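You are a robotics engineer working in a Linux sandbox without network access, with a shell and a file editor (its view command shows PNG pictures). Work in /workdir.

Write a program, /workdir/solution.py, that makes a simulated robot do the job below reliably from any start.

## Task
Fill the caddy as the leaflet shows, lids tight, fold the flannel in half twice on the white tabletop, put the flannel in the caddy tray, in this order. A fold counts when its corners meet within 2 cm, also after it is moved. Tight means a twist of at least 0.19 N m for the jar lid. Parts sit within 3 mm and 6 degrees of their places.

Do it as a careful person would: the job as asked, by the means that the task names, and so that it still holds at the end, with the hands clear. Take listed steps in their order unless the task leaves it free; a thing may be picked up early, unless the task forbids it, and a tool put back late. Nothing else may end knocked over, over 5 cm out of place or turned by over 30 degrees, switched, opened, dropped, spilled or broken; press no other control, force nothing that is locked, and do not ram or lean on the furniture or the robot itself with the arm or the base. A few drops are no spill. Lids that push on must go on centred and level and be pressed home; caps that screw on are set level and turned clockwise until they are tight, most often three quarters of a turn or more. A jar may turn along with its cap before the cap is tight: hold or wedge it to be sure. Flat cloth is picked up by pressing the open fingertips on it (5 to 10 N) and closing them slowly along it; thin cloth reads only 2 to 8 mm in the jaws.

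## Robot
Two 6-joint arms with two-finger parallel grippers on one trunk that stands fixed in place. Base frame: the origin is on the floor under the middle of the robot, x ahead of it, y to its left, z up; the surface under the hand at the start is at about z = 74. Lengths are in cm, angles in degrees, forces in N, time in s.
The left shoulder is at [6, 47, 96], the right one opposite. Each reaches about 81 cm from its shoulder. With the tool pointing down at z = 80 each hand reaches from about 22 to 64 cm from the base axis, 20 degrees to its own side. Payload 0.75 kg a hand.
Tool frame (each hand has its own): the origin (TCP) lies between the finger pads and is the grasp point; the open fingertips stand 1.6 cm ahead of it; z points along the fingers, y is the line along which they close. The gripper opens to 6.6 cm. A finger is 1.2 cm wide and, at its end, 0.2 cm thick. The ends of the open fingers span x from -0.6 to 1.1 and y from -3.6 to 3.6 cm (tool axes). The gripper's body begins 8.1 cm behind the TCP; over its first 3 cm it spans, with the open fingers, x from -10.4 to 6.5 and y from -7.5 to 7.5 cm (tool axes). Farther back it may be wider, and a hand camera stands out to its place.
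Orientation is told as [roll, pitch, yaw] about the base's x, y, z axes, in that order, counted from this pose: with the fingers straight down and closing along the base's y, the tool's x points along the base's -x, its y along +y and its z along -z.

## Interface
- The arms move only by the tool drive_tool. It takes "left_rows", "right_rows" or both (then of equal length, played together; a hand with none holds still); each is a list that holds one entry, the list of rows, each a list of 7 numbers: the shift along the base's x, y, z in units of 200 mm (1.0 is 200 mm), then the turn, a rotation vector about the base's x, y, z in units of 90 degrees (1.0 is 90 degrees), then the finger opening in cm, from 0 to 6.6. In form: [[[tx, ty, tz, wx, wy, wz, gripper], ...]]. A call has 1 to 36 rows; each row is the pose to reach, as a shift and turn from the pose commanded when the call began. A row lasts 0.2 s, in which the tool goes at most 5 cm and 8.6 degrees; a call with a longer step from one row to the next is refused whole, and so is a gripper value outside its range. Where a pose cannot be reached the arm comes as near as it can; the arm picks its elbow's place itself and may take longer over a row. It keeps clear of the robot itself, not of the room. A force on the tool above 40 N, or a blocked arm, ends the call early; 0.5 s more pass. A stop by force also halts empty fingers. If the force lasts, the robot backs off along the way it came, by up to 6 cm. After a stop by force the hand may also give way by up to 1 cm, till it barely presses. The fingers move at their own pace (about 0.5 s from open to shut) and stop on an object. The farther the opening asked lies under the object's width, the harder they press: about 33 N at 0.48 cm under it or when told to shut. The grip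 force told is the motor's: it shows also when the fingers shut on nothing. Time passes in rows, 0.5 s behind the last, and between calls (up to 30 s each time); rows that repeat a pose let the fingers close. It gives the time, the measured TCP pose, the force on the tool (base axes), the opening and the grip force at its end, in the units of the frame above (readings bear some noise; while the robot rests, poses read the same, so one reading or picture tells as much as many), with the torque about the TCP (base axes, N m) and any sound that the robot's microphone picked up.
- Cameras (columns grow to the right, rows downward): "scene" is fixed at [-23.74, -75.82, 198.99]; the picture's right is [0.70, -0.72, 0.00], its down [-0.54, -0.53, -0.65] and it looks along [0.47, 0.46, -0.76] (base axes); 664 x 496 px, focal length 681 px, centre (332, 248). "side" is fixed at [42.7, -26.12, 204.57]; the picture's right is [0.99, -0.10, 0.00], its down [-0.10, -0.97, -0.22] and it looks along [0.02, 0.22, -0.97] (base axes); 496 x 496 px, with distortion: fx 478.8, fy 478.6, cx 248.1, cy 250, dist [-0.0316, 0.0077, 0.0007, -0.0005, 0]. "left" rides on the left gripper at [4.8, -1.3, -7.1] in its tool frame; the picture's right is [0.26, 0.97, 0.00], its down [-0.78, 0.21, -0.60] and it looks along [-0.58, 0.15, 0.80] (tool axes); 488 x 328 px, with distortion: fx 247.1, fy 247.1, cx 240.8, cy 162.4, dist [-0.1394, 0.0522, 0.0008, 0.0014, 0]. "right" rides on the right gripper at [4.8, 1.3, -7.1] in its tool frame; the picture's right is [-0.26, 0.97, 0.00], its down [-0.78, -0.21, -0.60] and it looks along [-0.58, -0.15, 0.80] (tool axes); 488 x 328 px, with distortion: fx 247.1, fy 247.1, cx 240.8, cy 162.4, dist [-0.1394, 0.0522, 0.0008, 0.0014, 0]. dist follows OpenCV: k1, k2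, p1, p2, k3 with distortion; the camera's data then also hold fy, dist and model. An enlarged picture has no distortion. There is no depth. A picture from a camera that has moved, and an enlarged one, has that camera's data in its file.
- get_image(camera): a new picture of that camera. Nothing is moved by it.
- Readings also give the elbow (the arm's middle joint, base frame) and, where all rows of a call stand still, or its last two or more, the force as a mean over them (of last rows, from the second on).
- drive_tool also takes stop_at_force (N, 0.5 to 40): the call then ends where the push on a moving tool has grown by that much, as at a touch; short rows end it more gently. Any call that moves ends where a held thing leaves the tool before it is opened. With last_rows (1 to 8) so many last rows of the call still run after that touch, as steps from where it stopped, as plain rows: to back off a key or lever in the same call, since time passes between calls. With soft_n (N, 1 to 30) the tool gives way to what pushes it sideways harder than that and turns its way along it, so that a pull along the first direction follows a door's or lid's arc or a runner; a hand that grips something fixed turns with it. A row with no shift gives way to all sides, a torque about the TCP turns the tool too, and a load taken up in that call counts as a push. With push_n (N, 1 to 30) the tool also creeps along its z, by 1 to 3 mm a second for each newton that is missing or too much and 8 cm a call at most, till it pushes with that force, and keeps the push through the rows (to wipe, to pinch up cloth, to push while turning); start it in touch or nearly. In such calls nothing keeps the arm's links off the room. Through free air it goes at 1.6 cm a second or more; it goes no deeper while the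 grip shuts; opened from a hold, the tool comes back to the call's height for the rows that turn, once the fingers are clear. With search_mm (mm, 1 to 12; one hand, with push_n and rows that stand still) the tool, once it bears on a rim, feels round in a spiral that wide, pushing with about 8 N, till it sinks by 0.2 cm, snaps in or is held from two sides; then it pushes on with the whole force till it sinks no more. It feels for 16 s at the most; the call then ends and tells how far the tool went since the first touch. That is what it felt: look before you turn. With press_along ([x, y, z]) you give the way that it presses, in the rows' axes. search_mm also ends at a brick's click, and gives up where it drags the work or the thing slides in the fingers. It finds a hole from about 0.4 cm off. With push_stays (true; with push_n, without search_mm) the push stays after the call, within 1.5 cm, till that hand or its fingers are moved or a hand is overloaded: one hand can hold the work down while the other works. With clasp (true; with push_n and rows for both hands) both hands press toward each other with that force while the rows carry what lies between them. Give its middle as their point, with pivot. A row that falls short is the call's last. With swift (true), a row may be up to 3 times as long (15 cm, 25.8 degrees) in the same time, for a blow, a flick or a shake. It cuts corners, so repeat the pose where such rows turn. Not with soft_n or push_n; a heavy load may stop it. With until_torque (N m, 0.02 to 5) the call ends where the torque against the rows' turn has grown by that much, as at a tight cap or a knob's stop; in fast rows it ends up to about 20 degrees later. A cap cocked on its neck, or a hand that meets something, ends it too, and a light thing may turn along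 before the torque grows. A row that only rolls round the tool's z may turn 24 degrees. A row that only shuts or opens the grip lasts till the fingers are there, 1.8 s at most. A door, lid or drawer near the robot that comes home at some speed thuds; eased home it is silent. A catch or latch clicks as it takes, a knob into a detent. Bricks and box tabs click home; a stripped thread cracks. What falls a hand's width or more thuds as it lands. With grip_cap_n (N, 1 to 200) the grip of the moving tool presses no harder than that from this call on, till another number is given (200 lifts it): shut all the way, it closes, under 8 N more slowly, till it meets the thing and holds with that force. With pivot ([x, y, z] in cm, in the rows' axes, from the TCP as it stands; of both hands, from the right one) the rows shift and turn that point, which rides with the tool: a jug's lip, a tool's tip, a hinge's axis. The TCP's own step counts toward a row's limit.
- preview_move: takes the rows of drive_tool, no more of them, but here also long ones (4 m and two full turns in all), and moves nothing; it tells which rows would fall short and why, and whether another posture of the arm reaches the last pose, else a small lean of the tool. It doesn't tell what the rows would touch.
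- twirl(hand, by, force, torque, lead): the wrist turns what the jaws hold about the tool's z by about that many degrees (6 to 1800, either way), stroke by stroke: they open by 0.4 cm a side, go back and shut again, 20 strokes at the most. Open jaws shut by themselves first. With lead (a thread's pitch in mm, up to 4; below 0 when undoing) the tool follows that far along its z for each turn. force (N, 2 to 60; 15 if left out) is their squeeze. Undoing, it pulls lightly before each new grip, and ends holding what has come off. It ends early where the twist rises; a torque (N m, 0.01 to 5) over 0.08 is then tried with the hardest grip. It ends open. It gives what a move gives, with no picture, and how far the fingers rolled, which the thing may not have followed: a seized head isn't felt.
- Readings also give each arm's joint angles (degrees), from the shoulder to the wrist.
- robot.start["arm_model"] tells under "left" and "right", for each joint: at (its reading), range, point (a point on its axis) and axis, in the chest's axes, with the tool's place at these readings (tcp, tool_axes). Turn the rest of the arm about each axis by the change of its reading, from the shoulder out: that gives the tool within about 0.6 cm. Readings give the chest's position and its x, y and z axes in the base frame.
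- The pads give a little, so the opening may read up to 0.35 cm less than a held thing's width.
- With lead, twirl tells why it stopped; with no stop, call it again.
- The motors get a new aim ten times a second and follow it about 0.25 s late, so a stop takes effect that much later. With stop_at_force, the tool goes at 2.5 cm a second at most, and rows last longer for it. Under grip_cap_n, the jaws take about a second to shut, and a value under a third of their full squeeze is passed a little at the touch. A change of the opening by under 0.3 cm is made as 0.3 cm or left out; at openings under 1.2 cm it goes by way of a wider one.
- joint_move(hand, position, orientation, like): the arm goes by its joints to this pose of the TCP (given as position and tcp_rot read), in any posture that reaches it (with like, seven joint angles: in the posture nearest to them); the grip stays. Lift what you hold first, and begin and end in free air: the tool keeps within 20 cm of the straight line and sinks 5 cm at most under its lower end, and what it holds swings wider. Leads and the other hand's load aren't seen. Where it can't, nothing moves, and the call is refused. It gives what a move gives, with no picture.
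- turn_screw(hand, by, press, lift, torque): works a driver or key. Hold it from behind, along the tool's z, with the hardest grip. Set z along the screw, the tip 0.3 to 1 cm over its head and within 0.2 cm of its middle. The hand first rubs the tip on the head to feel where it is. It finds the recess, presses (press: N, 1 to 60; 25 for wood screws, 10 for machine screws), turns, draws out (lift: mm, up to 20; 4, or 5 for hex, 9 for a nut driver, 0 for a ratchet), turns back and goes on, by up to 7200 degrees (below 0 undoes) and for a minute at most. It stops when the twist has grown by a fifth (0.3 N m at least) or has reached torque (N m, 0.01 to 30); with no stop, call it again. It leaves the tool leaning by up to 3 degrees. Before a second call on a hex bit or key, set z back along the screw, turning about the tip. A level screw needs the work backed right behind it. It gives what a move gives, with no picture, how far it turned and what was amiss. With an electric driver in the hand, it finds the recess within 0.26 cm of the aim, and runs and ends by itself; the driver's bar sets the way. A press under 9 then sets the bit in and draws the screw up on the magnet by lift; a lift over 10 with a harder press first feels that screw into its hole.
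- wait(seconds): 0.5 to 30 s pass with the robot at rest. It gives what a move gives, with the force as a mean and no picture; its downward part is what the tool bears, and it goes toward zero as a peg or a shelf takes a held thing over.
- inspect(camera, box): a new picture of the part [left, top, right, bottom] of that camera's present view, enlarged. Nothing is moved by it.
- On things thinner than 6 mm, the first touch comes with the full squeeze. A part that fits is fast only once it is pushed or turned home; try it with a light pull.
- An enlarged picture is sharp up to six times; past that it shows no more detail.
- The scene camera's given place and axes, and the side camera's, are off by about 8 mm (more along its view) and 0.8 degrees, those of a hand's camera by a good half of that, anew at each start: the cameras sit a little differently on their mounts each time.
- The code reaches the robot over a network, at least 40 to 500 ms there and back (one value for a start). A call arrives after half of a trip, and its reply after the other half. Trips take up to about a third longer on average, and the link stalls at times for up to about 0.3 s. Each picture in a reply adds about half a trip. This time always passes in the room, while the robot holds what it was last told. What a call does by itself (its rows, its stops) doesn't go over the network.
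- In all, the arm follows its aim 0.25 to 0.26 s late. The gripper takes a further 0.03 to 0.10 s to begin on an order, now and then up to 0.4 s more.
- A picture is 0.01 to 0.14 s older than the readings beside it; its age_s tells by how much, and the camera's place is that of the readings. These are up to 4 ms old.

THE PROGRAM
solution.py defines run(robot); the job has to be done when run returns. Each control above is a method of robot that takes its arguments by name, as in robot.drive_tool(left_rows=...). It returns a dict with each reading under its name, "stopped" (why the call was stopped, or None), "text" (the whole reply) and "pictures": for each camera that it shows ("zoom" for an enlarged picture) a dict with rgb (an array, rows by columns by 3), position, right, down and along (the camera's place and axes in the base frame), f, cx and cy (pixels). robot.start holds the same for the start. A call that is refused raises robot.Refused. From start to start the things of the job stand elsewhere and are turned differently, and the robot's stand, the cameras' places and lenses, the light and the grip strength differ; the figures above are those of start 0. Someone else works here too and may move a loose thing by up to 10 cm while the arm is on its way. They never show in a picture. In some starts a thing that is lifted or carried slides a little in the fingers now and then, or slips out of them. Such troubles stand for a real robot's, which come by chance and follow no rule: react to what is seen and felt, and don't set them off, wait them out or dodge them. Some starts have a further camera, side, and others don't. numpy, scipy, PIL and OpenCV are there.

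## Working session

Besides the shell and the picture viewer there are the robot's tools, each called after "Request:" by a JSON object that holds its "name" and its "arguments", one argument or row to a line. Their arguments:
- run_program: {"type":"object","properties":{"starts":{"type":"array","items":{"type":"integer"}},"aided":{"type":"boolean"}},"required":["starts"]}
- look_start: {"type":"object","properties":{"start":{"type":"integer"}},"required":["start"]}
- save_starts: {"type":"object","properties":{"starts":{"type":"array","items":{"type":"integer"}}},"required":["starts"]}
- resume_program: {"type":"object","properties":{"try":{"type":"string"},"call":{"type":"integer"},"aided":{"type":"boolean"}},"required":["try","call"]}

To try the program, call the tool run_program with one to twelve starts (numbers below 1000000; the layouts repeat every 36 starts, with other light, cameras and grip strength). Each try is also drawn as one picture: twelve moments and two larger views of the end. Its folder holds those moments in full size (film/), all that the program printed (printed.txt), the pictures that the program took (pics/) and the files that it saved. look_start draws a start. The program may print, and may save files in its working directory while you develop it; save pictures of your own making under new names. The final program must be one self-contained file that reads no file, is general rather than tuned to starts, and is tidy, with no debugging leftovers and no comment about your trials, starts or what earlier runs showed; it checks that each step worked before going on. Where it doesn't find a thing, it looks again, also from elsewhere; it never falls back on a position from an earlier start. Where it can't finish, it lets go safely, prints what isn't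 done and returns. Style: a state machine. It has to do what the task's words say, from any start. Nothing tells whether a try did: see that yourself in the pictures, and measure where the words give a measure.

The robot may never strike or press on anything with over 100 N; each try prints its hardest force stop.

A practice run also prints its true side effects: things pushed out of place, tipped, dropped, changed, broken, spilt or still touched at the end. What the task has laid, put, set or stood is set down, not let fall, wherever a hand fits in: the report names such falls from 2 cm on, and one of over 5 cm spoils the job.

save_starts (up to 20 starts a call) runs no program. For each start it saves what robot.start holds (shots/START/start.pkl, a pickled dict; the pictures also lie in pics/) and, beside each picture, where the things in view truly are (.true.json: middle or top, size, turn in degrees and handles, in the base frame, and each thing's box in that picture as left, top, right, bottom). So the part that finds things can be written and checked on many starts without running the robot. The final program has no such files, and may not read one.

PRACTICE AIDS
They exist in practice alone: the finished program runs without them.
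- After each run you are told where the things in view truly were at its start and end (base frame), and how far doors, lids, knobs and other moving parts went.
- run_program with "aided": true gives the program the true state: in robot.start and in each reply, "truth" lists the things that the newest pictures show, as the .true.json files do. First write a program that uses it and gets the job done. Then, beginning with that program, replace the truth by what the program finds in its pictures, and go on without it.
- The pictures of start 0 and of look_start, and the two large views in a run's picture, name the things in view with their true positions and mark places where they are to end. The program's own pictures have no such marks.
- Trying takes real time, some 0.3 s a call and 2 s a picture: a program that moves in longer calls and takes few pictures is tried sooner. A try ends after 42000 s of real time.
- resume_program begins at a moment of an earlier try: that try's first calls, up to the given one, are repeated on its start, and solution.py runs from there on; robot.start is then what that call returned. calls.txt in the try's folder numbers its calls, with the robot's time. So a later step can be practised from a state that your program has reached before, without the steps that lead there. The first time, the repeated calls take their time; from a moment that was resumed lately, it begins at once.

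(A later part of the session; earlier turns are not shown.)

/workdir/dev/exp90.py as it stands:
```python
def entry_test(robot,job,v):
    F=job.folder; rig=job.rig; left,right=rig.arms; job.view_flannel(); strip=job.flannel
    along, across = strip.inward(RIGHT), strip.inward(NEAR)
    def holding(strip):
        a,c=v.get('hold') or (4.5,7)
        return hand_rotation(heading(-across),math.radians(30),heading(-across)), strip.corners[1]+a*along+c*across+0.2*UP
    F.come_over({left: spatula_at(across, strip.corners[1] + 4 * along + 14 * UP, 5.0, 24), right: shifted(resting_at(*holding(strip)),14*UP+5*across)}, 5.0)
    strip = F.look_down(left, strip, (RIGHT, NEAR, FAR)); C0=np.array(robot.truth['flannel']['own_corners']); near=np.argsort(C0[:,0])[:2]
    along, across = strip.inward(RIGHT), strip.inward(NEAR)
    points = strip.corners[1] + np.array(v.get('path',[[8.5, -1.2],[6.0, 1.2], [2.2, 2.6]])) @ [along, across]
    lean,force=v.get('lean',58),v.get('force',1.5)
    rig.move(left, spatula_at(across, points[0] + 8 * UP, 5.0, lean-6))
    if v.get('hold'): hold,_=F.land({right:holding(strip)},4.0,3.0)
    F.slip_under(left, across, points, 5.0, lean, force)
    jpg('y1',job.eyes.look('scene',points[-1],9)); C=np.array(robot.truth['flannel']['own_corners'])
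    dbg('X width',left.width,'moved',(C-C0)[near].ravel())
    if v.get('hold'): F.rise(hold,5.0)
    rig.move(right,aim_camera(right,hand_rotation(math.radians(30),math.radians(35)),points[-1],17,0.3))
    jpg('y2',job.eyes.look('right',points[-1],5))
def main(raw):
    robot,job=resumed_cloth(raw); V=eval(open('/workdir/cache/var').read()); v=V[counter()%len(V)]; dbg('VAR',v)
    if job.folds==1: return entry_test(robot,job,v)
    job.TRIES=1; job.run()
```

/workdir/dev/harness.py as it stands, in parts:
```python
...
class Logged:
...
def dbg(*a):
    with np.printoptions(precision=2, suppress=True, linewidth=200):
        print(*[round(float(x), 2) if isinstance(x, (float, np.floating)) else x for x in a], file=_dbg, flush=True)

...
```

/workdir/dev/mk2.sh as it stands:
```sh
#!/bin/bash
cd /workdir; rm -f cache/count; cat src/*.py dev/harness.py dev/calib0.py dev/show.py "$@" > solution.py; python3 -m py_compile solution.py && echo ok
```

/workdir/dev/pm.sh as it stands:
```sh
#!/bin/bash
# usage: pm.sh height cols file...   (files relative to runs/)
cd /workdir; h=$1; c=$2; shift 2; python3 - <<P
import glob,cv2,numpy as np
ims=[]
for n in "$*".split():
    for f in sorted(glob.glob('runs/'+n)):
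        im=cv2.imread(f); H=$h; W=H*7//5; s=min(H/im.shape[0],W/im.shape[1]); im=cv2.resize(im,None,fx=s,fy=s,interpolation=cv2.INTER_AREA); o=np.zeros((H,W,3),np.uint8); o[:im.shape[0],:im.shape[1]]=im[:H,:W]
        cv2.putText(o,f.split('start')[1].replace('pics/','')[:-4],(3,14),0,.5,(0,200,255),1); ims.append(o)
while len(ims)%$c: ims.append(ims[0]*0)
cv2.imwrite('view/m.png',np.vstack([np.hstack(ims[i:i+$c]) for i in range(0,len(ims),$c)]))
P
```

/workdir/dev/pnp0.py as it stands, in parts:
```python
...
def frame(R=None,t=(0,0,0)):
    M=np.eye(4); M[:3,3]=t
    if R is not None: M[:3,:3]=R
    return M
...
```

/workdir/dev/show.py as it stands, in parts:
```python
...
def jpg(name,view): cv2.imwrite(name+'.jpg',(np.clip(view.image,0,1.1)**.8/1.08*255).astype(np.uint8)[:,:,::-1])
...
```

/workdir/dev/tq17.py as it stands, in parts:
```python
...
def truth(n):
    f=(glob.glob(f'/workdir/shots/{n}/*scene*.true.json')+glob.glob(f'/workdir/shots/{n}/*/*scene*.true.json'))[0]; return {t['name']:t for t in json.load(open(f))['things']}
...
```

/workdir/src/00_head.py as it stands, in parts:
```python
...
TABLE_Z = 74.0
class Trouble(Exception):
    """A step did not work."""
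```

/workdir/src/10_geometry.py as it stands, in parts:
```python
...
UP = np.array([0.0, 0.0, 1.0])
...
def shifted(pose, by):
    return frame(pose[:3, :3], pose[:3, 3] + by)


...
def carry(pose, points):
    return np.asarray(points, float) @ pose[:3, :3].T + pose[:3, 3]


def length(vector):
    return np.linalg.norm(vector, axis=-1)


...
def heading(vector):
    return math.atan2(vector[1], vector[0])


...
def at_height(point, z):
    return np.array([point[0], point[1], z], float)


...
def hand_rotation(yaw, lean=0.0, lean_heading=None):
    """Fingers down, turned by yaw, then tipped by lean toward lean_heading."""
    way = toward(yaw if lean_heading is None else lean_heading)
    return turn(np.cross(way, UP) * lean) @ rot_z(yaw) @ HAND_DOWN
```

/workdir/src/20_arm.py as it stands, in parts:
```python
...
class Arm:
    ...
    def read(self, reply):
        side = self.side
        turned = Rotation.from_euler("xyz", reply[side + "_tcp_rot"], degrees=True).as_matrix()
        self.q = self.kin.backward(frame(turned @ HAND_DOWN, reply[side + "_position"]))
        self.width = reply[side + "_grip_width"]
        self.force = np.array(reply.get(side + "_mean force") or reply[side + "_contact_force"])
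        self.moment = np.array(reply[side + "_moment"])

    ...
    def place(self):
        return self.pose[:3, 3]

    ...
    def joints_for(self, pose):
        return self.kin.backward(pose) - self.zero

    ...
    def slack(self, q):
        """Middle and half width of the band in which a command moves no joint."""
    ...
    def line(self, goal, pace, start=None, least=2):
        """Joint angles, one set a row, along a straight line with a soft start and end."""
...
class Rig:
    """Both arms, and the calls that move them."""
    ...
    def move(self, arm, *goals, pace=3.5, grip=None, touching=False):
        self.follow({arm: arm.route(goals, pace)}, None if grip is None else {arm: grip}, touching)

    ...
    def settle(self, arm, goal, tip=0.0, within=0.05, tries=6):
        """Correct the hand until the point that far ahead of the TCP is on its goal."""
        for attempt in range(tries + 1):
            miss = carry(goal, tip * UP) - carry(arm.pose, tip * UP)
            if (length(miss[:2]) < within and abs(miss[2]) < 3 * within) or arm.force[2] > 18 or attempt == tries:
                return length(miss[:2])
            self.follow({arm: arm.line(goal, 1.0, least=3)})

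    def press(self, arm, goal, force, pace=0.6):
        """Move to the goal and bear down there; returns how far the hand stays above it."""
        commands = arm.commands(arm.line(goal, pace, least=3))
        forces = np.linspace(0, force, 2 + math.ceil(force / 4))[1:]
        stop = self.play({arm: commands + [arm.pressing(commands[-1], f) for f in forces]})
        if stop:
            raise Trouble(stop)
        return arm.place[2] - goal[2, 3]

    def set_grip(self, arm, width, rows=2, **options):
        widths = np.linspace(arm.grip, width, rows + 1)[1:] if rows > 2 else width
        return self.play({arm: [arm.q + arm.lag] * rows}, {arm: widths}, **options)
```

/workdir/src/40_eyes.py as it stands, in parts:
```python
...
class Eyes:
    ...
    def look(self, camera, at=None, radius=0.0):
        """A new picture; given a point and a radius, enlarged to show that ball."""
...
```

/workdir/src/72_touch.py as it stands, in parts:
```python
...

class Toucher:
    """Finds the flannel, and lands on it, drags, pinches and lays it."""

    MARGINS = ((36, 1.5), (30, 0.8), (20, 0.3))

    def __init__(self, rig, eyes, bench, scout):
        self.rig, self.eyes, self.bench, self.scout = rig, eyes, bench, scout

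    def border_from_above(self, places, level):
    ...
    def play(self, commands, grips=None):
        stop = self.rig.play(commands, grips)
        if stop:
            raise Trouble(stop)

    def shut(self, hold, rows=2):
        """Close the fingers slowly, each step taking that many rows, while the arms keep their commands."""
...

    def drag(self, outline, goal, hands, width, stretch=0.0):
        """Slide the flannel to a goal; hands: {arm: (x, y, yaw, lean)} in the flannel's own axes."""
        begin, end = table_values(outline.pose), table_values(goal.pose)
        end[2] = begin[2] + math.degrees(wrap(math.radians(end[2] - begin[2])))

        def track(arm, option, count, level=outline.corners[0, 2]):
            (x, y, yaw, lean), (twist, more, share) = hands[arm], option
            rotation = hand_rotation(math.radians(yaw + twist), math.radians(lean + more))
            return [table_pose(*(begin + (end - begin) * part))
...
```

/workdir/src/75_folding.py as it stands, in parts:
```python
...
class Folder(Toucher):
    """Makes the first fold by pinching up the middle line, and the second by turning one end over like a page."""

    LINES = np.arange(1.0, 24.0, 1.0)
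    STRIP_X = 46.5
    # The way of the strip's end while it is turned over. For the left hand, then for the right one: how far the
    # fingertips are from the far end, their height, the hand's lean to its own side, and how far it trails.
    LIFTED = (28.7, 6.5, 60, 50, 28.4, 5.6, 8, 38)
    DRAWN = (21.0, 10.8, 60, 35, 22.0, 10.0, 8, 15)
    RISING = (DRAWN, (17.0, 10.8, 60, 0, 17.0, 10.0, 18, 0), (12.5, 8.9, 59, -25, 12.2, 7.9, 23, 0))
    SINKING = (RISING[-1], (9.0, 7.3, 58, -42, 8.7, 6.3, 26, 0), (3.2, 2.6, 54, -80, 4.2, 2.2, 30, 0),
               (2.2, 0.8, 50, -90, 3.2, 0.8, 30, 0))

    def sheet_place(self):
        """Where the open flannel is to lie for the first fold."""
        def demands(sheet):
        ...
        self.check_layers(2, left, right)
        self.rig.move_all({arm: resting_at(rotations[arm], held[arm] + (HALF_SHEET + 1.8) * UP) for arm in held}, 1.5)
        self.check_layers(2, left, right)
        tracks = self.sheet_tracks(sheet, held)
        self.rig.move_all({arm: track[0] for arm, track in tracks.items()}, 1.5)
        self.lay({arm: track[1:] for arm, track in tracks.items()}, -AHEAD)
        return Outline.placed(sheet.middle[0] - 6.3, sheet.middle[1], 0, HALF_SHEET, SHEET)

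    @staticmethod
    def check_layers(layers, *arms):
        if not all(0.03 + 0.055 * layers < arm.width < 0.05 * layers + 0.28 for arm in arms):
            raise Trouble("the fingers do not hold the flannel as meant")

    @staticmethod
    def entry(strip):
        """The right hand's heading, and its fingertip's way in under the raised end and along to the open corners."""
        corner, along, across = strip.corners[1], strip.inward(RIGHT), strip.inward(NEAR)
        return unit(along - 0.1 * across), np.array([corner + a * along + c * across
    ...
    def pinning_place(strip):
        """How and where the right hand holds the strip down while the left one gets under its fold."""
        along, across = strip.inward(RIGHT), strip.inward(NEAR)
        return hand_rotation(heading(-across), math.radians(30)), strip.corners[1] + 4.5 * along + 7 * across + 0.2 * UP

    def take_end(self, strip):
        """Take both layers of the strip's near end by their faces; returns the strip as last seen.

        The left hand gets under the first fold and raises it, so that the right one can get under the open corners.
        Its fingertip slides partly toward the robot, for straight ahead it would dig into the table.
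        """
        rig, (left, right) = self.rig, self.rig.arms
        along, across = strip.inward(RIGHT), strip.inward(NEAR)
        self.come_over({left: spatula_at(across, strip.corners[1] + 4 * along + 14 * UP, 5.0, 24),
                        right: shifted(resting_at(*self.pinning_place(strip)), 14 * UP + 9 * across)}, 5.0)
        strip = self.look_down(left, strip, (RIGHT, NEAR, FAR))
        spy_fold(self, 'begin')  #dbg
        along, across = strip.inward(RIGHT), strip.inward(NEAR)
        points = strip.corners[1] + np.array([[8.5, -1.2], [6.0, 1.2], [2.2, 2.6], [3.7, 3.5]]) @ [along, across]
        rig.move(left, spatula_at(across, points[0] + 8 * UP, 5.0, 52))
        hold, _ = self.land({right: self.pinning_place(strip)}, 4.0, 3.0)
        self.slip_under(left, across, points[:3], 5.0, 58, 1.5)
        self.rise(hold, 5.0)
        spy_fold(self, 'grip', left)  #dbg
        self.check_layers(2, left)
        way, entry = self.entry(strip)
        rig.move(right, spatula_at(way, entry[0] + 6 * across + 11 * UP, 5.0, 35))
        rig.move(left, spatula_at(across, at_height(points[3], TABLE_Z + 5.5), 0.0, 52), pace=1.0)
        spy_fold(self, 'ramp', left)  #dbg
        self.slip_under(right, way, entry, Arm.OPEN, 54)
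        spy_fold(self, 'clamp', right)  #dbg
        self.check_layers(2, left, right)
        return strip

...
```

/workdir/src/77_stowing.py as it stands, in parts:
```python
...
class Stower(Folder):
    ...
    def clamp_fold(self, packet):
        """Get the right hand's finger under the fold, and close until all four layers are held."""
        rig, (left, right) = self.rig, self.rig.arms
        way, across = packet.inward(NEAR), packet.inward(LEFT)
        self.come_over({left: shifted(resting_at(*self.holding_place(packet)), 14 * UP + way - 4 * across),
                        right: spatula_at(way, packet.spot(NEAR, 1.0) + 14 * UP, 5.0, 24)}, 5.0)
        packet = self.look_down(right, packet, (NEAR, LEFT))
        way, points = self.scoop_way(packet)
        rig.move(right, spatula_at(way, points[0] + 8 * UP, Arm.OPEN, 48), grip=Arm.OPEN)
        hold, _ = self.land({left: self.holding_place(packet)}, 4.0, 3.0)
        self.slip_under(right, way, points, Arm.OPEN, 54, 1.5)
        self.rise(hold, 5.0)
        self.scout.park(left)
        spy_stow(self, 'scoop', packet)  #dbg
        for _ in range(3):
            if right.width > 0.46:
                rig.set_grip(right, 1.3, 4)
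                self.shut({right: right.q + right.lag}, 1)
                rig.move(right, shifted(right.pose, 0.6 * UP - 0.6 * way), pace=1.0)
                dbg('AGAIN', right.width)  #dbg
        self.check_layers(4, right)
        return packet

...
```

View /workdir/view/m.png

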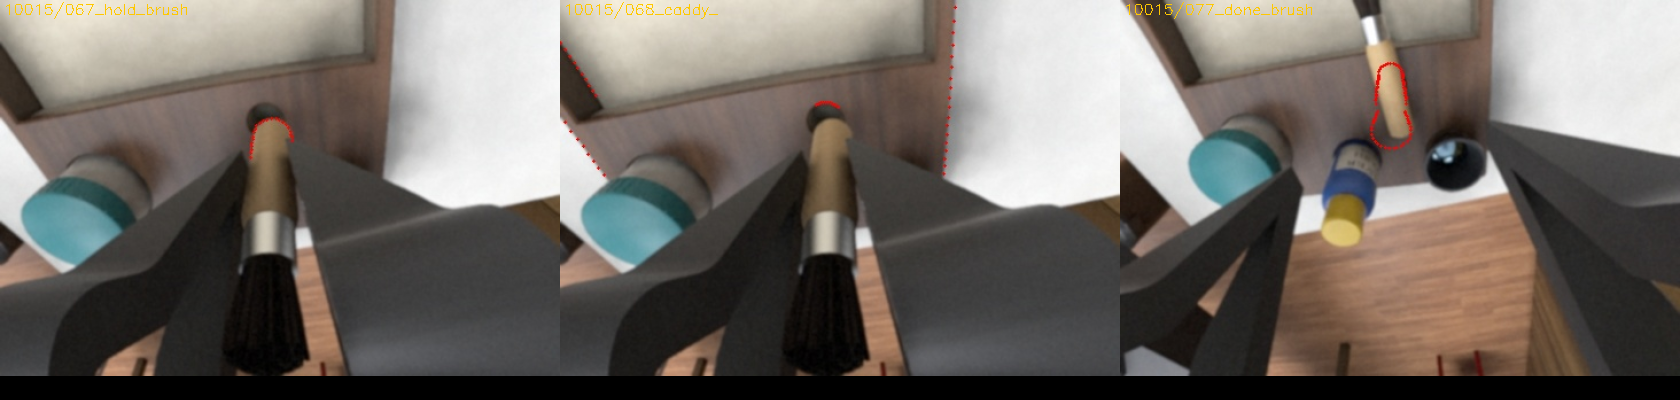

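```bash
cd /workdir && cat src/30_view.py; for p in sieve jar bottle cap loupe lid brush; do grep -ah "^enter $p" runs/14[3-7]_*/debug.txt runs/156*/debug.txt | tr -d '[]' | python3 -c "
import sys,numpy as np
A=np.array([[float(x) for x in l.split()[2:]] for l in sys.stdin]); ok=A[:,1]<(0.62 if '$p'=='lid' else .3); print('$p',len(A),'miss',(~ok).sum(),'settle>0.1',(A[:,0]>.1).sum(),'mean',A[ok,2:4].mean(0).round(2),'std',A[ok,2:4].std(0).round(2),'max',np.hypot(*A[ok,2:4].T).max().round(2),end=' ')"; grep -ah "^seated $p" runs/14[3-7]_*/debug.txt runs/156*/debug.txt | awk '{print $(NF-1)"/"$NF}' | sort -n | head -5 | tr '\n' ' '; echo; done
echo "156_* 147_*" > cache/sources
cat > cache/var <<'Q'
[{'hold':(4.5,8.5),'path':[[8.5,-1.2],[8.0,0.2],[2.6,1.2],[7.0,2.2],[2.2,3.0]]},{'hold':(4.5,8.5),'path':[[12,-1.2],[11.5,0.2],[4,2.2],[2.2,3.0]]},{'hold':(4.5,9.5),'path':[[8.5,-1.2],[6,1.2],[2.2,4.6],[2.2,2.6]]}]
Q
python3 - <<'Q'
p='/workdir/dev/exp90.py'; s=open(p).read()
s=s[:s.index("    jpg('y1'")]+'''    jpg('y1',job.eyes.look('left',left.tip,4)); C=np.array(robot.truth['flannel']['own_corners'])
    dbg('X width',left.width,'moved',(C-C0)[near].ravel())
    if left.width>0.38:
        for k in range(2):
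            rig.move(left,shifted(left.pose,0.8*UP),pace=1.0,touching=True)
            rig.set_grip(left, 1.6, 4); rig.move(left,shifted(left.pose,-0.5*across),pace=1.0,touching=True); F.shut({left: left.q + left.lag}, 1)
            jpg('y%d'%(k+2),job.eyes.look('left',left.tip,4)); dbg('X again',left.width)
'''+s[s.index("def main"):]
open(p,'w').write(s)
Q
dev/mk2.sh dev/rs.py dev/exp90.py
```

```text
# ---------------------------------------------------------------- pictures

# Ranges of log(red/green), log(blue/green) and brightness, with the tabletop as white.
ANY = (-9.0, 9.0)
MATERIALS = {
    "walnut": ((0.14, 0.65), (-0.60, -0.04), (0.08, 0.58)),
    "light": ((-0.15, 0.17), (-0.35, 0.15), (0.26, 9.0)),
    "felt": ((-0.15, 0.13), (-0.35, 0.15), ANY),
    "table": ((-0.14, 0.14), (-0.18, 0.16), (0.36, 9.0)),
    "white": ((-0.12, 0.12), (-0.12, 0.14), (0.50, 9.0)),
    "grey": ((-0.14, 0.14), (-0.16, 0.16), (0.18, 0.95)),
    "shade": ((-0.14, 0.14), (-0.16, 0.16), (0.20, 9.0)),
    "black": ((-0.30, 0.25), (-0.30, 0.35), (-9.0, 0.27)),
    "slate": ((-0.25, 0.13), (-0.12, 0.28), (-9.0, 0.40)),
    "teal": ((-9.0, -0.13), (-0.22, 0.30), ANY),
    "deep teal": ((-9.0, -0.40), (-0.22, 0.30), ANY),
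    "blue": ((-9.0, 0.06), (0.12, 9.0), ANY),
    "deep blue": ((-9.0, -0.18), (0.38, 9.0), ANY),
    "red": ((0.55, 9.0), (-0.30, 0.25), ANY),
    "yellow": ((-0.05, 0.42), (-9.0, -0.27), (0.33, 9.0)),
    "deep yellow": ((-0.05, 0.55), (-9.0, -0.80), (0.25, 9.0)),
    "beech": ((0.10, 0.40), (-0.78, -0.24), (0.42, 9.0)),
    "purple": ((0.14, 0.80), (0.22, 1.10), ANY),
}


def given_pose(picture):
    u, _, v = np.linalg.svd(np.stack([picture["right"], picture["down"], picture["along"]], 1))
    return frame(u @ v, picture["position"])


def sample(image, uv):
    """Bilinear lookup at pixel coordinates of any shape; zero outside the picture."""
    flat = np.asarray(uv, np.float32).reshape(-1, 2)
    grid = np.resize(flat, (len(flat) // 1024 + 1, 1024, 2)) if len(flat) else np.zeros((1, 1, 2), np.float32)
    values = cv2.remap(image, grid[..., 0], grid[..., 1], cv2.INTER_LINEAR)
    return values.reshape(-1, *image.shape[2:])[:len(flat)].reshape(uv.shape[:-1] + image.shape[2:])


def white_of(rgb):
    """The colour of the tabletop: the common colour among the bright, unclipped pixels."""
    pixels = cv2.GaussianBlur(rgb.astype(np.float32), (0, 0), 1.5)[::3, ::3].reshape(-1, 3)
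    pixels = pixels[(pixels.max(1) < 245) & (pixels.min(1) > 10)]
    pixels = pixels[pixels.min(1) >= np.percentile(pixels.min(1), 88)]
    blueness = pixels[:, 2] / pixels[:, 0]
    return np.median((pixels / pixels[:, 1:2])[blueness >= np.percentile(blueness, 40)], axis=0)


def white_level(image):
    """How bright the tabletop is in a picture, or would be in one that the flannel fills."""
    red, green, blue = image[::3, ::3].reshape(-1, 3).T
    purple = (blue > 1.25 * green) & (red > 1.15 * green)
    by_flannel = np.percentile(green[purple], 80) / 0.48 if purple.mean() > 0.4 else 0.0
    return float(max(np.percentile(green, 92), by_flannel, 100.0))


class View:
    """A white-balanced picture with its camera's lens and pose."""

    def __init__(self, picture, pose, white):
        self.pose = pose
        self.focal = np.array([picture["f"], picture.get("fy", picture["f"])])
        self.centre = np.array([picture["cx"], picture["cy"]]) - 0.5
        self.dist = np.array(picture.get("dist", np.zeros(5)), float)
        image = cv2.GaussianBlur(picture["rgb"].astype(np.float32), (0, 0), 0.7) / white.astype(np.float32)
        self.image = image / white_level(image)
        self.size = np.array(image.shape[1::-1])
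        logs = np.log(cv2.GaussianBlur(self.image, (0, 0), 0.7) + 0.03)
        self.features = (logs[..., 0] - logs[..., 1], logs[..., 2] - logs[..., 1], self.image[..., 1])
        self.clear = np.ones(image.shape[:2], np.float32)
        self.maps = {}

    @property
    def eye(self):
        return self.pose[:3, 3]

    def material(self, name):
        """For each pixel, how well (0 to 1) its colour fits the material."""
        if name not in self.maps:
            fit = np.ones_like(self.clear)
            for feature, (low, high) in zip(self.features, MATERIALS[name]):
                fit *= np.clip(np.minimum(feature - low, high - feature) / 0.08 + 0.5, 0, 1)
            if name == "shade":
                fit *= np.clip(self.dimness() / 0.1 - 1.0, 0, 1)
            self.maps[name] = fit
        return self.maps[name]

    def dimness(self):
        """By what share each pixel is darker than the tabletop around it."""
        span = int(np.clip(7.0 * self.focal[0] / max(self.eye[2] - TABLE_Z, 5.0), 15, 250))
        green = self.image[..., 1]
        return 1 - green / (cv2.morphologyEx(green, cv2.MORPH_CLOSE, np.ones((span, span), np.uint8)) + 1e-3)

    def image_of(self, local):
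        """Pixel coordinates of points given in the camera's own frame."""
        flat = local[..., :2] / np.maximum(local[..., 2:], 0.3)
        if self.dist.any():
            k1, k2, p1, p2, _ = self.dist
            x, y = flat[..., 0], flat[..., 1]
            r2 = np.minimum(x * x + y * y, 2.5)
            radial = 1 + r2 * (k1 + r2 * k2)
            flat = np.stack([x * radial + 2 * p1 * x * y + p2 * (r2 + 2 * x * x),
                             y * radial + p1 * (r2 + 2 * y * y) + 2 * p2 * x * y], -1)
        return flat * self.focal + self.centre

    def project(self, points):
        return self.image_of(carry(inverse(self.pose), points))

    def rays(self, uv):
        """Unit directions, in the base frame, through pixels."""
        flat = ((np.asarray(uv, float) - self.centre) / self.focal).reshape(-1, 1, 2)
        if self.dist.any() and len(flat):
            flat = cv2.undistortPoints(flat, np.eye(3), self.dist)
        flat = flat.reshape(*np.shape(uv)[:-1], 2)
        return unit(np.concatenate([flat, np.ones_like(flat[..., :1])], -1) @ self.pose[:3, :3].T)

    def on_level(self, uv, z):
        rays = self.rays(uv)
        return self.eye + rays * ((z - self.eye[2]) / np.minimum(rays[..., 2:], -1e-3))

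    def hide(self, points, margin=2):
        """Rule out the pixels covered by the convex hull of the points."""
        local = carry(inverse(self.pose), points)
        local = local[local[:, 2] > 0.5]
        if len(local) > 2:
            corners = local[cv2.convexHull((local[:, :2] / local[:, 2:]).astype(np.float32), returnPoints=False)[:, 0]]
            border = np.linspace(corners, np.roll(corners, -1, axis=0), 8, axis=1).reshape(-1, 3)
            outline = np.round(np.clip(self.image_of(border), -3000, 3000)).astype(np.int32)
            cv2.fillPoly(self.clear, [outline], 0)
            cv2.polylines(self.clear, [outline], True, 0, 2 * margin)


# Points on a model's edges, the way each edge runs and faces, and the materials on its two sides.
Edges = namedtuple("Edges", "points along outward inner outer")
Matches = namedtuple("Matches", "view points targets normals expected")


def edge_pixels(view, pose, edges):
    """Where the edges lie in the picture, and their normals there."""
    uv, ahead, aside = (view.project(carry(pose, edges.points + step))
                        for step in (0, 0.02 * edges.along, 0.02 * edges.outward))
    normals = unit(ahead - uv)[:, ::-1] * [1, -1]
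    return uv, normals * np.sign(((aside - uv) * normals).sum(1, keepdims=True))


def side_fit(view, names, others, uv):
    """How well the pixels fit each edge's material; for a background, how badly the other side's."""
    fit = np.ones(uv.shape[:-1], np.float32)
    for name, other in set(zip(names, others)):
        rows = (names == name) & (others == other)
        if name:
            fit[rows] = sample(view.material(name), uv[rows])
        elif other not in ("white", "grey"):
            fit[rows] = 1 - sample(view.material(other), uv[rows])
    return fit * sample(view.clear, uv)


def match_edges(view, pose, edges, reach):
    """Search across each edge, up to reach pixels, for the change between its two materials."""
    uv, normals = edge_pixels(view, pose, edges)
    offsets = np.arange(-reach - 3, reach + 3.1, 0.5)
    line = uv[:, None] + offsets[:, None] * normals[:, None]
    colours = sample(view.image, line)
    change = length(colours[:, 8:-4] - colours[:, 4:-8])
    fit = (side_fit(view, edges.inner, edges.outer, line[:, :-12])
           * side_fit(view, edges.outer, edges.inner, line[:, 12:]))
    brighter = 1 * (edges.inner == "white") - 1 * (edges.outer == "white")
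    fit *= (colours[:, 4:-8, 1] - colours[:, 8:-4, 1]) * brighter[:, None] >= 0
    offsets = offsets[6:-6]
    peaks = np.zeros(change.shape, bool)
    peaks[:, 1:-1] = (change[:, 1:-1] >= change[:, :-2]) & (change[:, 1:-1] > change[:, 2:])
    strength = change * fit * peaks
    score = (np.minimum(strength, 0.15) + 0.1 * strength) * np.exp(-0.5 * (offsets / reach) ** 2)
    rows, best = np.arange(len(uv)), np.clip(score.argmax(1), 1, len(offsets) - 2)
    a, b, c = (change[rows, best + k] for k in (-1, 0, 1))
    found = offsets[best] + 0.5 * np.clip(0.5 * (a - c) / np.minimum(a - 2 * b + c, -1e-6), -1, 1)
    visible = sample(view.clear, line[:, len(line[0]) // 2 + np.array([-6, 6])]).min(1) > 0.9
    good = (strength[rows, best] > 0.035) & visible
    return Matches(view, edges.points[good], (uv + found[:, None] * normals)[good], normals[good],
                   int(visible.sum()))


def misses(matches, pose):
    """Distances, in pixels, from the model's edges to those found."""
    return ((matches.view.project(carry(pose, matches.points)) - matches.targets) * matches.normals).sum(1)


def best_shift(view, pose, edges, reach):
    """The shift in pixels, up to reach, at which the edges fit the picture best."""
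    uv, normals = edge_pixels(view, pose, edges)
    steps = np.linspace(-reach, reach, 31)
    shifts = np.stack(np.meshgrid(steps, steps), -1).reshape(-1, 2)
    gap = max(3.0, reach / 10)
    inner = side_fit(view, edges.inner, edges.outer, (uv - gap * normals)[:, None] + shifts)
    outer = side_fit(view, edges.outer, edges.inner, (uv + gap * normals)[:, None] + shifts)
    step = length(np.subtract(*(sample(view.image, (uv + side * gap * normals)[:, None] + shifts) for side in (-1, 1))))
    return shifts[(inner * outer * np.minimum(step, 0.25)).sum(0).argmax()]


Fit = namedtuple("Fit", "pose values spread information support count")


def fit_model(views, edges_of, pose_of, spread, reaches=(8, 5, 3, 2), values=None):
    """Fit a model's edges to pictures.

    pose_of(values) is the model's pose; each value is zero give or take its
    spread. support is the share of the edges in sight that were found in place.
    """
    spread = np.asarray(spread, float)
    values = np.zeros(len(spread)) if values is None else np.array(values, float)
    for reach in reaches:
        pose = pose_of(values)
        found = [match_edges(view, pose, edges_of(view, pose), reach) for view in views]
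        width = max(0.6, reach / 4)
        for _ in range(4):
            miss, *moved = (np.concatenate([misses(m, pose_of(values + step)) for m in found])
                            for step in np.vstack([0 * spread, 1e-3 * np.eye(len(spread))]))
            slopes = (np.array(moved) - miss).T / 1e-3
            weights = 1 / (1 + (miss / width) ** 2) / (1.0 + width) ** 2
            information = slopes.T @ (slopes * weights[:, None])
            total = information + np.diag(spread ** -2.0)
            values = values - np.linalg.solve(total, slopes.T @ (weights * miss) + values / spread ** 2)
    count = int((np.abs(miss) < 1.2).sum())
    return Fit(pose_of(values), values, np.sqrt(np.diag(np.linalg.inv(total))), information,
               count / max(1, sum(m.expected for m in found)), count)
sieve 42 miss 1 settle>0.1 3 mean [-0.02 -0.02] std [0.07 0.08] max 0.21 1.0/10 1.0/10 1.0/10 1.0/10 1.0/10 
jar 44 miss 3 settle>0.1 4 mean [-0.02 -0.  ] std [0.07 0.05] max 0.27 0.77/112 0.77/112 0.82/124 0.83/121 0.85/128 
bottle 40 miss 0 settle>0.1 4 mean [0.04 0.02] std [0.05 0.06] max 0.15 0.77/61 0.86/68 0.87/68 0.88/70 0.89/68 
cap 40 miss 0 settle>0.1 6 mean [-0.01  0.01] std [0.08 0.05] max 0.2 0.98/47 1.0/46 1.0/47 1.0/47 1.0/47 
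loupe 51 miss 11 settle>0.1 6 mean [ 0.04 -0.  ] std [0.07 0.07] max 0.22 0.37/17 0.42/19 0.43/20 0.45/21 0.47/21 
lid 48 miss 8 settle>0.1 6 mean [0.07 0.05] std [0.08 0.07] max 0.37 0.9/65 0.9/66 0.92/66 0.92/67 0.92/67 
brush 52 miss 13 settle>0.1 4 mean [-0.01  0.  ] std [0.08 0.08] max 0.25 0.27/17 0.48/30 0.48/30 0.5/30 0.51/30 
ok
```

Request:
{"name": "resume_program", "arguments": {
  "try": "156_start10017",
  "call": 496,
  "aided": true
}}

```text
start 10017: the program ran to its end; ended at 1011 s after 32 calls; force stops 0; side effects: flannel is still touched; picture: runs/157_start10017/film.png
truly, at the start (base frame, cm): caddy middle [43.2, -30.4, 75.5], turned 68.0 degrees; soaking jar middle [34.2, 50.7, 76.8], turned 84.0 degrees; ring sieve middle [27.1, 32.4, 76.3], turned 25.0 degrees; silver wash bottle middle [51.3, 29.2, 78.5], turned 100.0 degrees; eye loupe middle [50.8, 36.3, 76.2], turned -110.0 degrees; ring brush middle [46.6, 45.5, 78.5], turned -60.0 degrees; jar lid middle [34.0, 21.7, 74.7], turned -101.0 degrees; bottle cap middle [27.4, 21.3, 75.0], turned 179.0 degrees; flannel middle [48.2, 4.5, 74.2], its own corners [[31.9, 17.2, 74.1], [34.9, -11.2, 74.3], [64.5, -8.3, 74.1], [61.6, 20.2, 74.1]], 96% lying open; white tabletop top [56.2, 7.5, 74.0], turned -90.0 degrees; caddy tray top [38.9, -28.7, 74.8], turned 68.0 degrees
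truly, at the end (base frame, cm): caddy middle [43.2, -30.4, 75.5], turned 68.0 degrees; soaking jar middle [50.0, -40.0, 77.6], turned 150.0 degrees; ring sieve middle [50.1, -39.9, 77.5], turned 131.0 degrees; silver wash bottle middle [54.7, -34.1, 79.3], turned 34.0 degrees; eye loupe middle [57.1, -27.9, 77.0], turned 44.0 degrees; ring brush middle [51.1, -29.3, 79.3], turned 145.0 degrees; jar lid middle [50.0, -40.0, 80.0], turned -152.0 degrees; bottle cap middle [54.7, -34.1, 83.4], turned 140.0 degrees; flannel middle [45.7, -0.4, 74.2], its own corners [[60.4, -7.5, 74.1], [30.5, -6.8, 74.1], [30.5, -6.8, 74.3], [60.4, -7.9, 74.2]], 51% lying open; white tabletop top [56.2, 7.5, 74.0], turned -90.0 degrees; caddy tray top [38.9, -28.7, 74.8], turned 68.0 degrees; leaflet middle [75.0, -11.6, 87.3], turned -91.0 degrees
```

```bash
cd /workdir; grep -aE "^(VAR|X |SLID|SCOOP|FROM)" runs/157_*/debug.txt | cut -c1-200
```

```text
FROM 156_start10017 496 0.08
VAR {'hold': (4.5, 8.5), 'path': [[8.5, -1.2], [8.0, 0.2], [2.6, 1.2], [7.0, 2.2], [2.2, 3.0]]}
SLID left [ 7.  -2.9 -4.6] [-0.8  -0.14  0.06]
SCOOP left 0.14 0.71
X width 0.71 moved [ 0.   0.4  0.  -0.1  0.4  0. ]
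X again 0.25
X again 0.25
```

Request:
{"name": "resume_program", "arguments": {
  "try": "156_start10017",
  "call": 496,
  "aided": true
}}

```text
start 10017: the program ran to its end; ended at 983 s after 22 calls; force stops 0; side effects: flannel is still touched; picture: runs/158_start10017/film.png
truly, at the start (base frame, cm): caddy middle [43.2, -30.4, 75.5], turned 68.0 degrees; soaking jar middle [34.2, 50.7, 76.8], turned 84.0 degrees; ring sieve middle [27.1, 32.4, 76.3], turned 25.0 degrees; silver wash bottle middle [51.3, 29.2, 78.5], turned 100.0 degrees; eye loupe middle [50.8, 36.3, 76.2], turned -110.0 degrees; ring brush middle [46.6, 45.5, 78.5], turned -60.0 degrees; jar lid middle [34.0, 21.7, 74.7], turned -101.0 degrees; bottle cap middle [27.4, 21.3, 75.0], turned 179.0 degrees; flannel middle [48.2, 4.5, 74.2], its own corners [[31.9, 17.2, 74.1], [34.9, -11.2, 74.3], [64.5, -8.3, 74.1], [61.6, 20.2, 74.1]], 96% lying open; white tabletop top [56.2, 7.5, 74.0], turned -90.0 degrees; caddy tray top [38.9, -28.7, 74.8], turned 68.0 degrees
truly, at the end (base frame, cm): caddy middle [43.2, -30.4, 75.5], turned 68.0 degrees; soaking jar middle [50.0, -40.0, 77.6], turned 150.0 degrees; silver wash bottle middle [54.7, -34.1, 79.3], turned 34.0 degrees; eye loupe middle [57.1, -27.9, 77.0], turned 44.0 degrees; ring brush middle [51.1, -29.3, 79.3], turned 145.0 degrees; jar lid middle [50.0, -40.0, 80.0], turned -152.0 degrees; bottle cap middle [54.7, -34.1, 83.4], turned 140.0 degrees; flannel middle [45.7, -0.3, 74.3], its own corners [[60.5, -7.6, 74.1], [30.7, -6.8, 74.1], [30.7, -6.8, 74.3], [60.4, -8.0, 74.2]], 51% lying open; white tabletop top [56.2, 7.5, 74.0], turned -90.0 degrees; caddy tray top [38.9, -28.7, 74.8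], turned 68.0 degrees; leaflet middle [75.0, -11.6, 87.3], turned -91.0 degrees
```

Request:
{"name": "resume_program", "arguments": {
  "try": "156_start10017",
  "call": 496,
  "aided": true
}}

```text
start 10017: the program ran to its end; ended at 983 s after 22 calls; force stops 0; side effects: flannel is still touched; picture: runs/159_start10017/film.png
truly, at the start (base frame, cm): caddy middle [43.2, -30.4, 75.5], turned 68.0 degrees; soaking jar middle [34.2, 50.7, 76.8], turned 84.0 degrees; ring sieve middle [27.1, 32.4, 76.3], turned 25.0 degrees; silver wash bottle middle [51.3, 29.2, 78.5], turned 100.0 degrees; eye loupe middle [50.8, 36.3, 76.2], turned -110.0 degrees; ring brush middle [46.6, 45.5, 78.5], turned -60.0 degrees; jar lid middle [34.0, 21.7, 74.7], turned -101.0 degrees; bottle cap middle [27.4, 21.3, 75.0], turned 179.0 degrees; flannel middle [48.2, 4.5, 74.2], its own corners [[31.9, 17.2, 74.1], [34.9, -11.2, 74.3], [64.5, -8.3, 74.1], [61.6, 20.2, 74.1]], 96% lying open; white tabletop top [56.2, 7.5, 74.0], turned -90.0 degrees; caddy tray top [38.9, -28.7, 74.8], turned 68.0 degrees
truly, at the end (base frame, cm): caddy middle [43.2, -30.4, 75.5], turned 68.0 degrees; soaking jar middle [50.0, -40.0, 77.6], turned 150.0 degrees; silver wash bottle middle [54.7, -34.1, 79.3], turned 34.0 degrees; eye loupe middle [57.1, -27.9, 77.0], turned 44.0 degrees; ring brush middle [51.1, -29.3, 79.3], turned 145.0 degrees; jar lid middle [50.0, -40.0, 80.0], turned -152.0 degrees; bottle cap middle [54.7, -34.1, 83.4], turned 140.0 degrees; flannel middle [45.5, -0.3, 74.2], its own corners [[60.4, -7.2, 74.1], [30.5, -7.1, 74.1], [30.5, -7.2, 74.3], [60.3, -7.4, 74.2]], 51% lying open; white tabletop top [56.2, 7.5, 74.0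], turned -90.0 degrees; caddy tray top [38.9, -28.7, 74.8], turned 68.0 degrees; leaflet middle [75.0, -11.6, 87.3], turned -91.0 degrees
```

```bash
cd /workdir; grep -ahE "^(VAR|X |SLID|SCOOP)" runs/15[89]_*/debug.txt | cut -c1-200; dev/pm.sh 300 4 $(cd runs; ls 15[789]_*/y[12].jpg)
```

```text
VAR {'hold': (4.5, 8.5), 'path': [[12, -1.2], [11.5, 0.2], [4, 2.2], [2.2, 3.0]]}
SLID left [ 4.4 -2.8 -5.3] [-0.19  0.27  0.08]
SCOOP left 0.15 0.25
X width 0.25 moved [0.2 0.4 0.  0.1 0.5 0. ]
VAR {'hold': (4.5, 9.5), 'path': [[8.5, -1.2], [6, 1.2], [2.2, 4.6], [2.2, 2.6]]}
SLID left [ 3.9 -7.1 -6.4] [0.09 0.31 0.07]
SCOOP left 0.15 0.25
X width 0.25 moved [ 0.   0.1  0.  -0.1  0.1  0. ]
```

View /workdir/view/m.png

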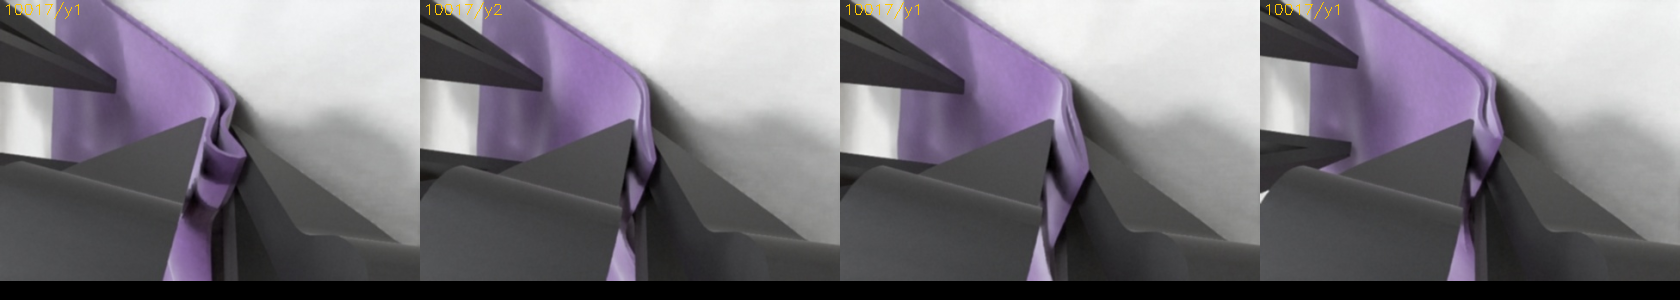

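```bash
cd /workdir && grep -ac AGAIN runs/14[3-7]_*/debug.txt runs/156*/debug.txt | grep -v ":0" ; python3 - <<'Q'
p='src/75_folding.py'; s=open(p).read()
s=s.replace("""        return hand_rotation(heading(-across), math.radians(30)), strip.corners[1] + 4.5 * along + 7 * across + 0.2 * UP
""","""        return (hand_rotation(heading(-across), math.radians(30)),
                strip.corners[1] + 4.5 * along + 9.5 * across + 0.2 * UP)
""")
s=s.replace("14 * UP + 9 * across)}, 5.0)","14 * UP + 6.5 * across)}, 5.0)")
s=s.replace("""        points = strip.corners[1] + np.array([[8.5, -1.2], [6.0, 1.2], [2.2, 2.6], [3.7, 3.5]]) @ [along, across]
""","""        points = strip.corners[1] + np.array(self.UNDER_FOLD) @ [along, across]
""")
s=s.replace("points[:3], 5.0, 58, 1.5)\n","points[:-1], 5.0, 58, 1.5)\n        self.flatten_grip(left, across, 2)\n")
s=s.replace("at_height(points[3], TABLE_Z + 5.5)","at_height(points[-1], TABLE_Z + 5.5)")
s=s.replace("""    STRIP_X = 46.5
""","""    STRIP_X = 46.5
    # The left fingertip's way from the strip's corner, along and across the strip; it raises the fold at the last point.
    UNDER_FOLD = ((9.5, -1.2), (6.3, 1.2), (2.2, 4.6), (2.2, 2.7), (3.7, 3.5))
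""")
old=s[s.index("    @staticmethod\n    def check_layers"):s.index("    @staticmethod\n    def entry")]
s=s.replace(old,"")
open(p,'w').write(s)
p='src/72_touch.py'; s=open(p).read()
s=s.replace("""class Toucher:""",'''def jaws_on(layers):
    """The least and the most that the jaws read on so many layers lying flat."""
    return 0.03 + 0.055 * layers, 0.28 + 0.05 * layers


class Toucher:''')
s=s.replace("""    def drag(self, outline""",'''    def flatten_grip(self, arm, way, layers):
        """Where the fold stands curled up between the jaws, open them a little to let it unroll, and close again."""
        for _ in range(3):
            if arm.width > jaws_on(layers)[1] - 0.02:
                self.rig.move(arm, shifted(arm.pose, 0.7 * UP), pace=1.0, touching=True)
                self.rig.set_grip(arm, 1.6, 4)
                self.rig.move(arm, shifted(arm.pose, -0.4 * way), pace=1.0, touching=True)
                self.shut({arm: arm.q + arm.lag}, 1)
                dbg('AGAIN', arm.side, arm.width)  #dbg

    @staticmethod
    def check_layers(layers, *arms):
        least, most = jaws_on(layers)
        if not all(least < arm.width < most for arm in arms):
            raise Trouble("the fingers do not hold the flannel as meant")

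    def drag(self, outline''')
open(p,'w').write(s)
p='src/77_stowing.py'; s=open(p).read()
old=s[s.index("        for _ in range(3):\n            if right.width > 0.46"):s.index("        self.check_layers(4, right)")]
s=s.replace(old,"        self.flatten_grip(right, way, 4)\n")
open(p,'w').write(s)
p='src/20_arm.py'; s=open(p).read()
s=s.replace("""    def press(self, arm, goal""",'''    def plunge(self, arm, top, bottom, tip):
        """Go down from one pose to the other, with the point that far ahead of the TCP right on its line.

        The way to the top is rehearsed and trimmed, each joint coming from the side from which it will go on, so
        that friction acts alike each time. Returns how far the hand stays above the bottom.
        """
        begin, end = arm.joints_for(top), arm.joints_for(bottom)
        middle, half = arm.slack(begin)
        side = np.where(end < begin, -1, 1)
        run_up = side * (2 * half + np.maximum(0.5 * np.abs(end - begin), math.radians(0.25)))
        command = begin + middle + half * side
        for _ in range(5):
            stop = self.play({arm: [command - part * run_up for part in (1, 1, 1, 0.5, 0.3, 0.12, 0)]})
            miss = carry(top, tip * UP) - carry(arm.pose, tip * UP)
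            dbg('trim', miss)  #dbg
            if stop or length(miss[:2]) < 0.035 and abs(miss[2]) < 0.1:
                break
            command += 0.9 * (begin - arm.q)
        stop = stop or self.play({arm: [command + part * (end - begin) for part in (0.15, 0.35, 0.55, 0.8, 1, 1)]})
        if stop:
            raise Trouble(stop)
        return arm.place[2] - bottom[2, 3]

    def press(self, arm, goal''')
open(p,'w').write(s)
Q
cat > dev/exp91.py <<'Q'
def main(robot):
    robot=Logged(robot); rig=Rig(robot); R=rig.right; rng=np.random.default_rng(int(abs(R.q[0])*1e5)); out=[]
    for k in range(4):
        P=frame(hand_rotation(rng.uniform(-2,2)),[rng.uniform(30,54),rng.uniform(-42,-18),90]); e=lambda:(carry(R.pose,5*UP)-carry(P,5*UP))[:2]
        rig.move(R,shifted(P,6*UP)); rig.move(R,shifted(P,2.2*UP),pace=2); rig.move(R,shifted(P,.9*UP),pace=1.2); rig.settle(R,shifted(P,.4*UP),5); rig.press(R,shifted(P,-.8*UP),0,.35); a=e()
        rig.move(R,shifted(P,[1,-1,6])); rig.move(R,shifted(P,2.2*UP),pace=2); rig.move(R,shifted(P,1.1*UP),pace=1.2); z=rig.plunge(R,shifted(P,.4*UP),shifted(P,-.8*UP),5); b=e()
        dbg('OUT',a,b,z)
Q
dev/mk2.sh dev/exp91.py; cat dev/replay.py | cut -c1-260; sed -n 1,75p src/40_eyes.py
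```

```text
runs/146_start3610/debug.txt:1
runs/146_start3626/debug.txt:2
runs/146_start3629/debug.txt:1
runs/147_start7212/debug.txt:1
runs/156_start10008/debug.txt:1
ok
import sys,json,glob,pickle,numpy as np,cv2,os
sys.path.insert(0,'/workdir/dev')
from tr2 import calls
os.makedirs('/tmp/rp',exist_ok=True); os.chdir('/tmp/rp')
G={}
exec(open('/workdir/solution.py').read(),G)
class Refused(Exception): pass
class Replay:
    Refused=Refused
    def __init__(s,run):
        s.run=run; s.log=list(calls(run)); s.n=0
        fs=sorted((f for f in glob.glob('/workdir/runs/%s/pics/*.png'%run) if not os.path.basename(f).startswith('000')),key=lambda f:int(os.path.basename(f).split('_')[0]))
        s.files=dict(zip([(n,c) for n,_,_,r in s.log[1:] for c in r.get('pictures',{})],fs))
        s.start=s.get(0)
    def get(s,n):
        _,name,kw,r=s.log[n]
        for c,p in r.get('pictures',{}).items():
            f=s.files.get((n,c),'/workdir/runs/%s/pics/000_%s.png'%(s.run,c))
            if os.path.exists(f): p['rgb']=cv2.imread(f)[:,:,::-1]
        return r
    def __getattr__(s,name):
        def call(**kw):
            s.n+=1
            assert s.log[s.n][1]==name,(s.n,name,s.log[s.n][1])
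            return s.get(s.n)
        return call
# ---------------------------------------------------------------- cameras and calibration

# Sections of a finger from its tip backward: z, lowest and highest x, thickness along y (tool axes).
FINGER = np.array([(1.6, -0.6, 0.62, 0.25), (-3.2, -1.0, 1.65, 2.4), (-4.3, -1.5, 2.2, 3.4), (-6.4, -1.5, 2.2, 4.2)])


def finger_points(width):
    """Corners of the fingers' convex pieces, in the tool frame."""
    return [np.array([(x, side * (width / 2 + y), z) for z, low, high, thick in FINGER[k:k + 2]
                      for x in (low, high) for y in (0, thick)])
            for side in (-1, 1) for k in range(len(FINGER) - 1)]


Sighting = namedtuple("Sighting", "arm q view relative weight")


class Eyes:
    """Takes pictures, and keeps arms, cameras and caddy in one common frame."""

    ARM_SPREAD = np.array([1.2, 0.5, 0.5, 2.5, 2.5, 2.5, 0.35, 0.35, 0.4, 0.35, 0.35, 0.35])

    def __init__(self, rig):
        self.rig = rig
        pictures = rig.robot.start["pictures"]
        self.arms = {arm.side: arm for arm in rig.arms}
        self.lenses = {name: View(picture, given_pose(picture), np.ones(3)) for name, picture in pictures.items()}
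        self.white = {name: white_of(picture["rgb"]) for name, picture in pictures.items()}
        self.fixed = {name: given_pose(pictures[name]) for name in pictures if name not in self.arms}
        self.errors = np.zeros(24)
        self.sightings = []
        self.caddy = None

    def camera_pose(self, camera):
        arm = self.arms.get(camera)
        return arm.pose @ arm.mount if arm else self.fixed[camera]

    def look(self, camera, at=None, radius=0.0):
        """A new picture; given a point and a radius, enlarged to show that ball."""
        box = None if at is None else self.box(camera, at, radius)
        if box:
            picture = self.rig.robot.inspect(camera=camera, box=box)["pictures"]["zoom"]
        else:
            picture = self.rig.robot.get_image(camera=camera)["pictures"][camera]
        arm = self.arms.get(camera)
        if arm:
            arm.q = arm.kin.backward(given_pose(picture) @ inverse(arm.given_mount))
        view = View(picture, self.camera_pose(camera), self.white[camera])
        if arm:
            for finger in finger_points(arm.width):
                view.hide(carry(arm.pose, finger))
        return view

    def box(self, camera, at, radius):
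        lens = self.lenses[camera]
        local = carry(inverse(self.camera_pose(camera)), at)
        half = max(lens.focal[0] * radius / max(local[2], 1.0), lens.size[1] / 12)
        if half > 0.45 * lens.size[1]:
            return None
        middle = np.clip(lens.image_of(local), half, lens.size - half)
        return [int(v) for v in (*(middle - half), *(middle + half))]

    def note(self, arm, q, view, doubt):
        """Keep what a picture of the caddy, taken at these joint angles, tells about the arm."""
        view.pose = arm.pose_at(q) @ arm.mount
        fit = sight_caddy(view, self.caddy, doubt)
        dbg('calib', arm.side, arm.pose_at(q)[:3, 3], doubt, fit.support, fit.count)  #dbg
        if fit.support > 0.6 and fit.count > 60:
            noise = np.linalg.inv(fit.information + 1e-2 * np.eye(6)) + np.diag([0.02] * 3 + [0.04] * 3) ** 2
            self.sightings.append(Sighting(arm, q, view, inverse(view.pose) @ fit.pose,
                                           np.linalg.cholesky(np.linalg.inv(noise)).T))
            self.adjust()

    def count(self, arm):
        return sum(seen.arm is arm for seen in self.sightings)
```

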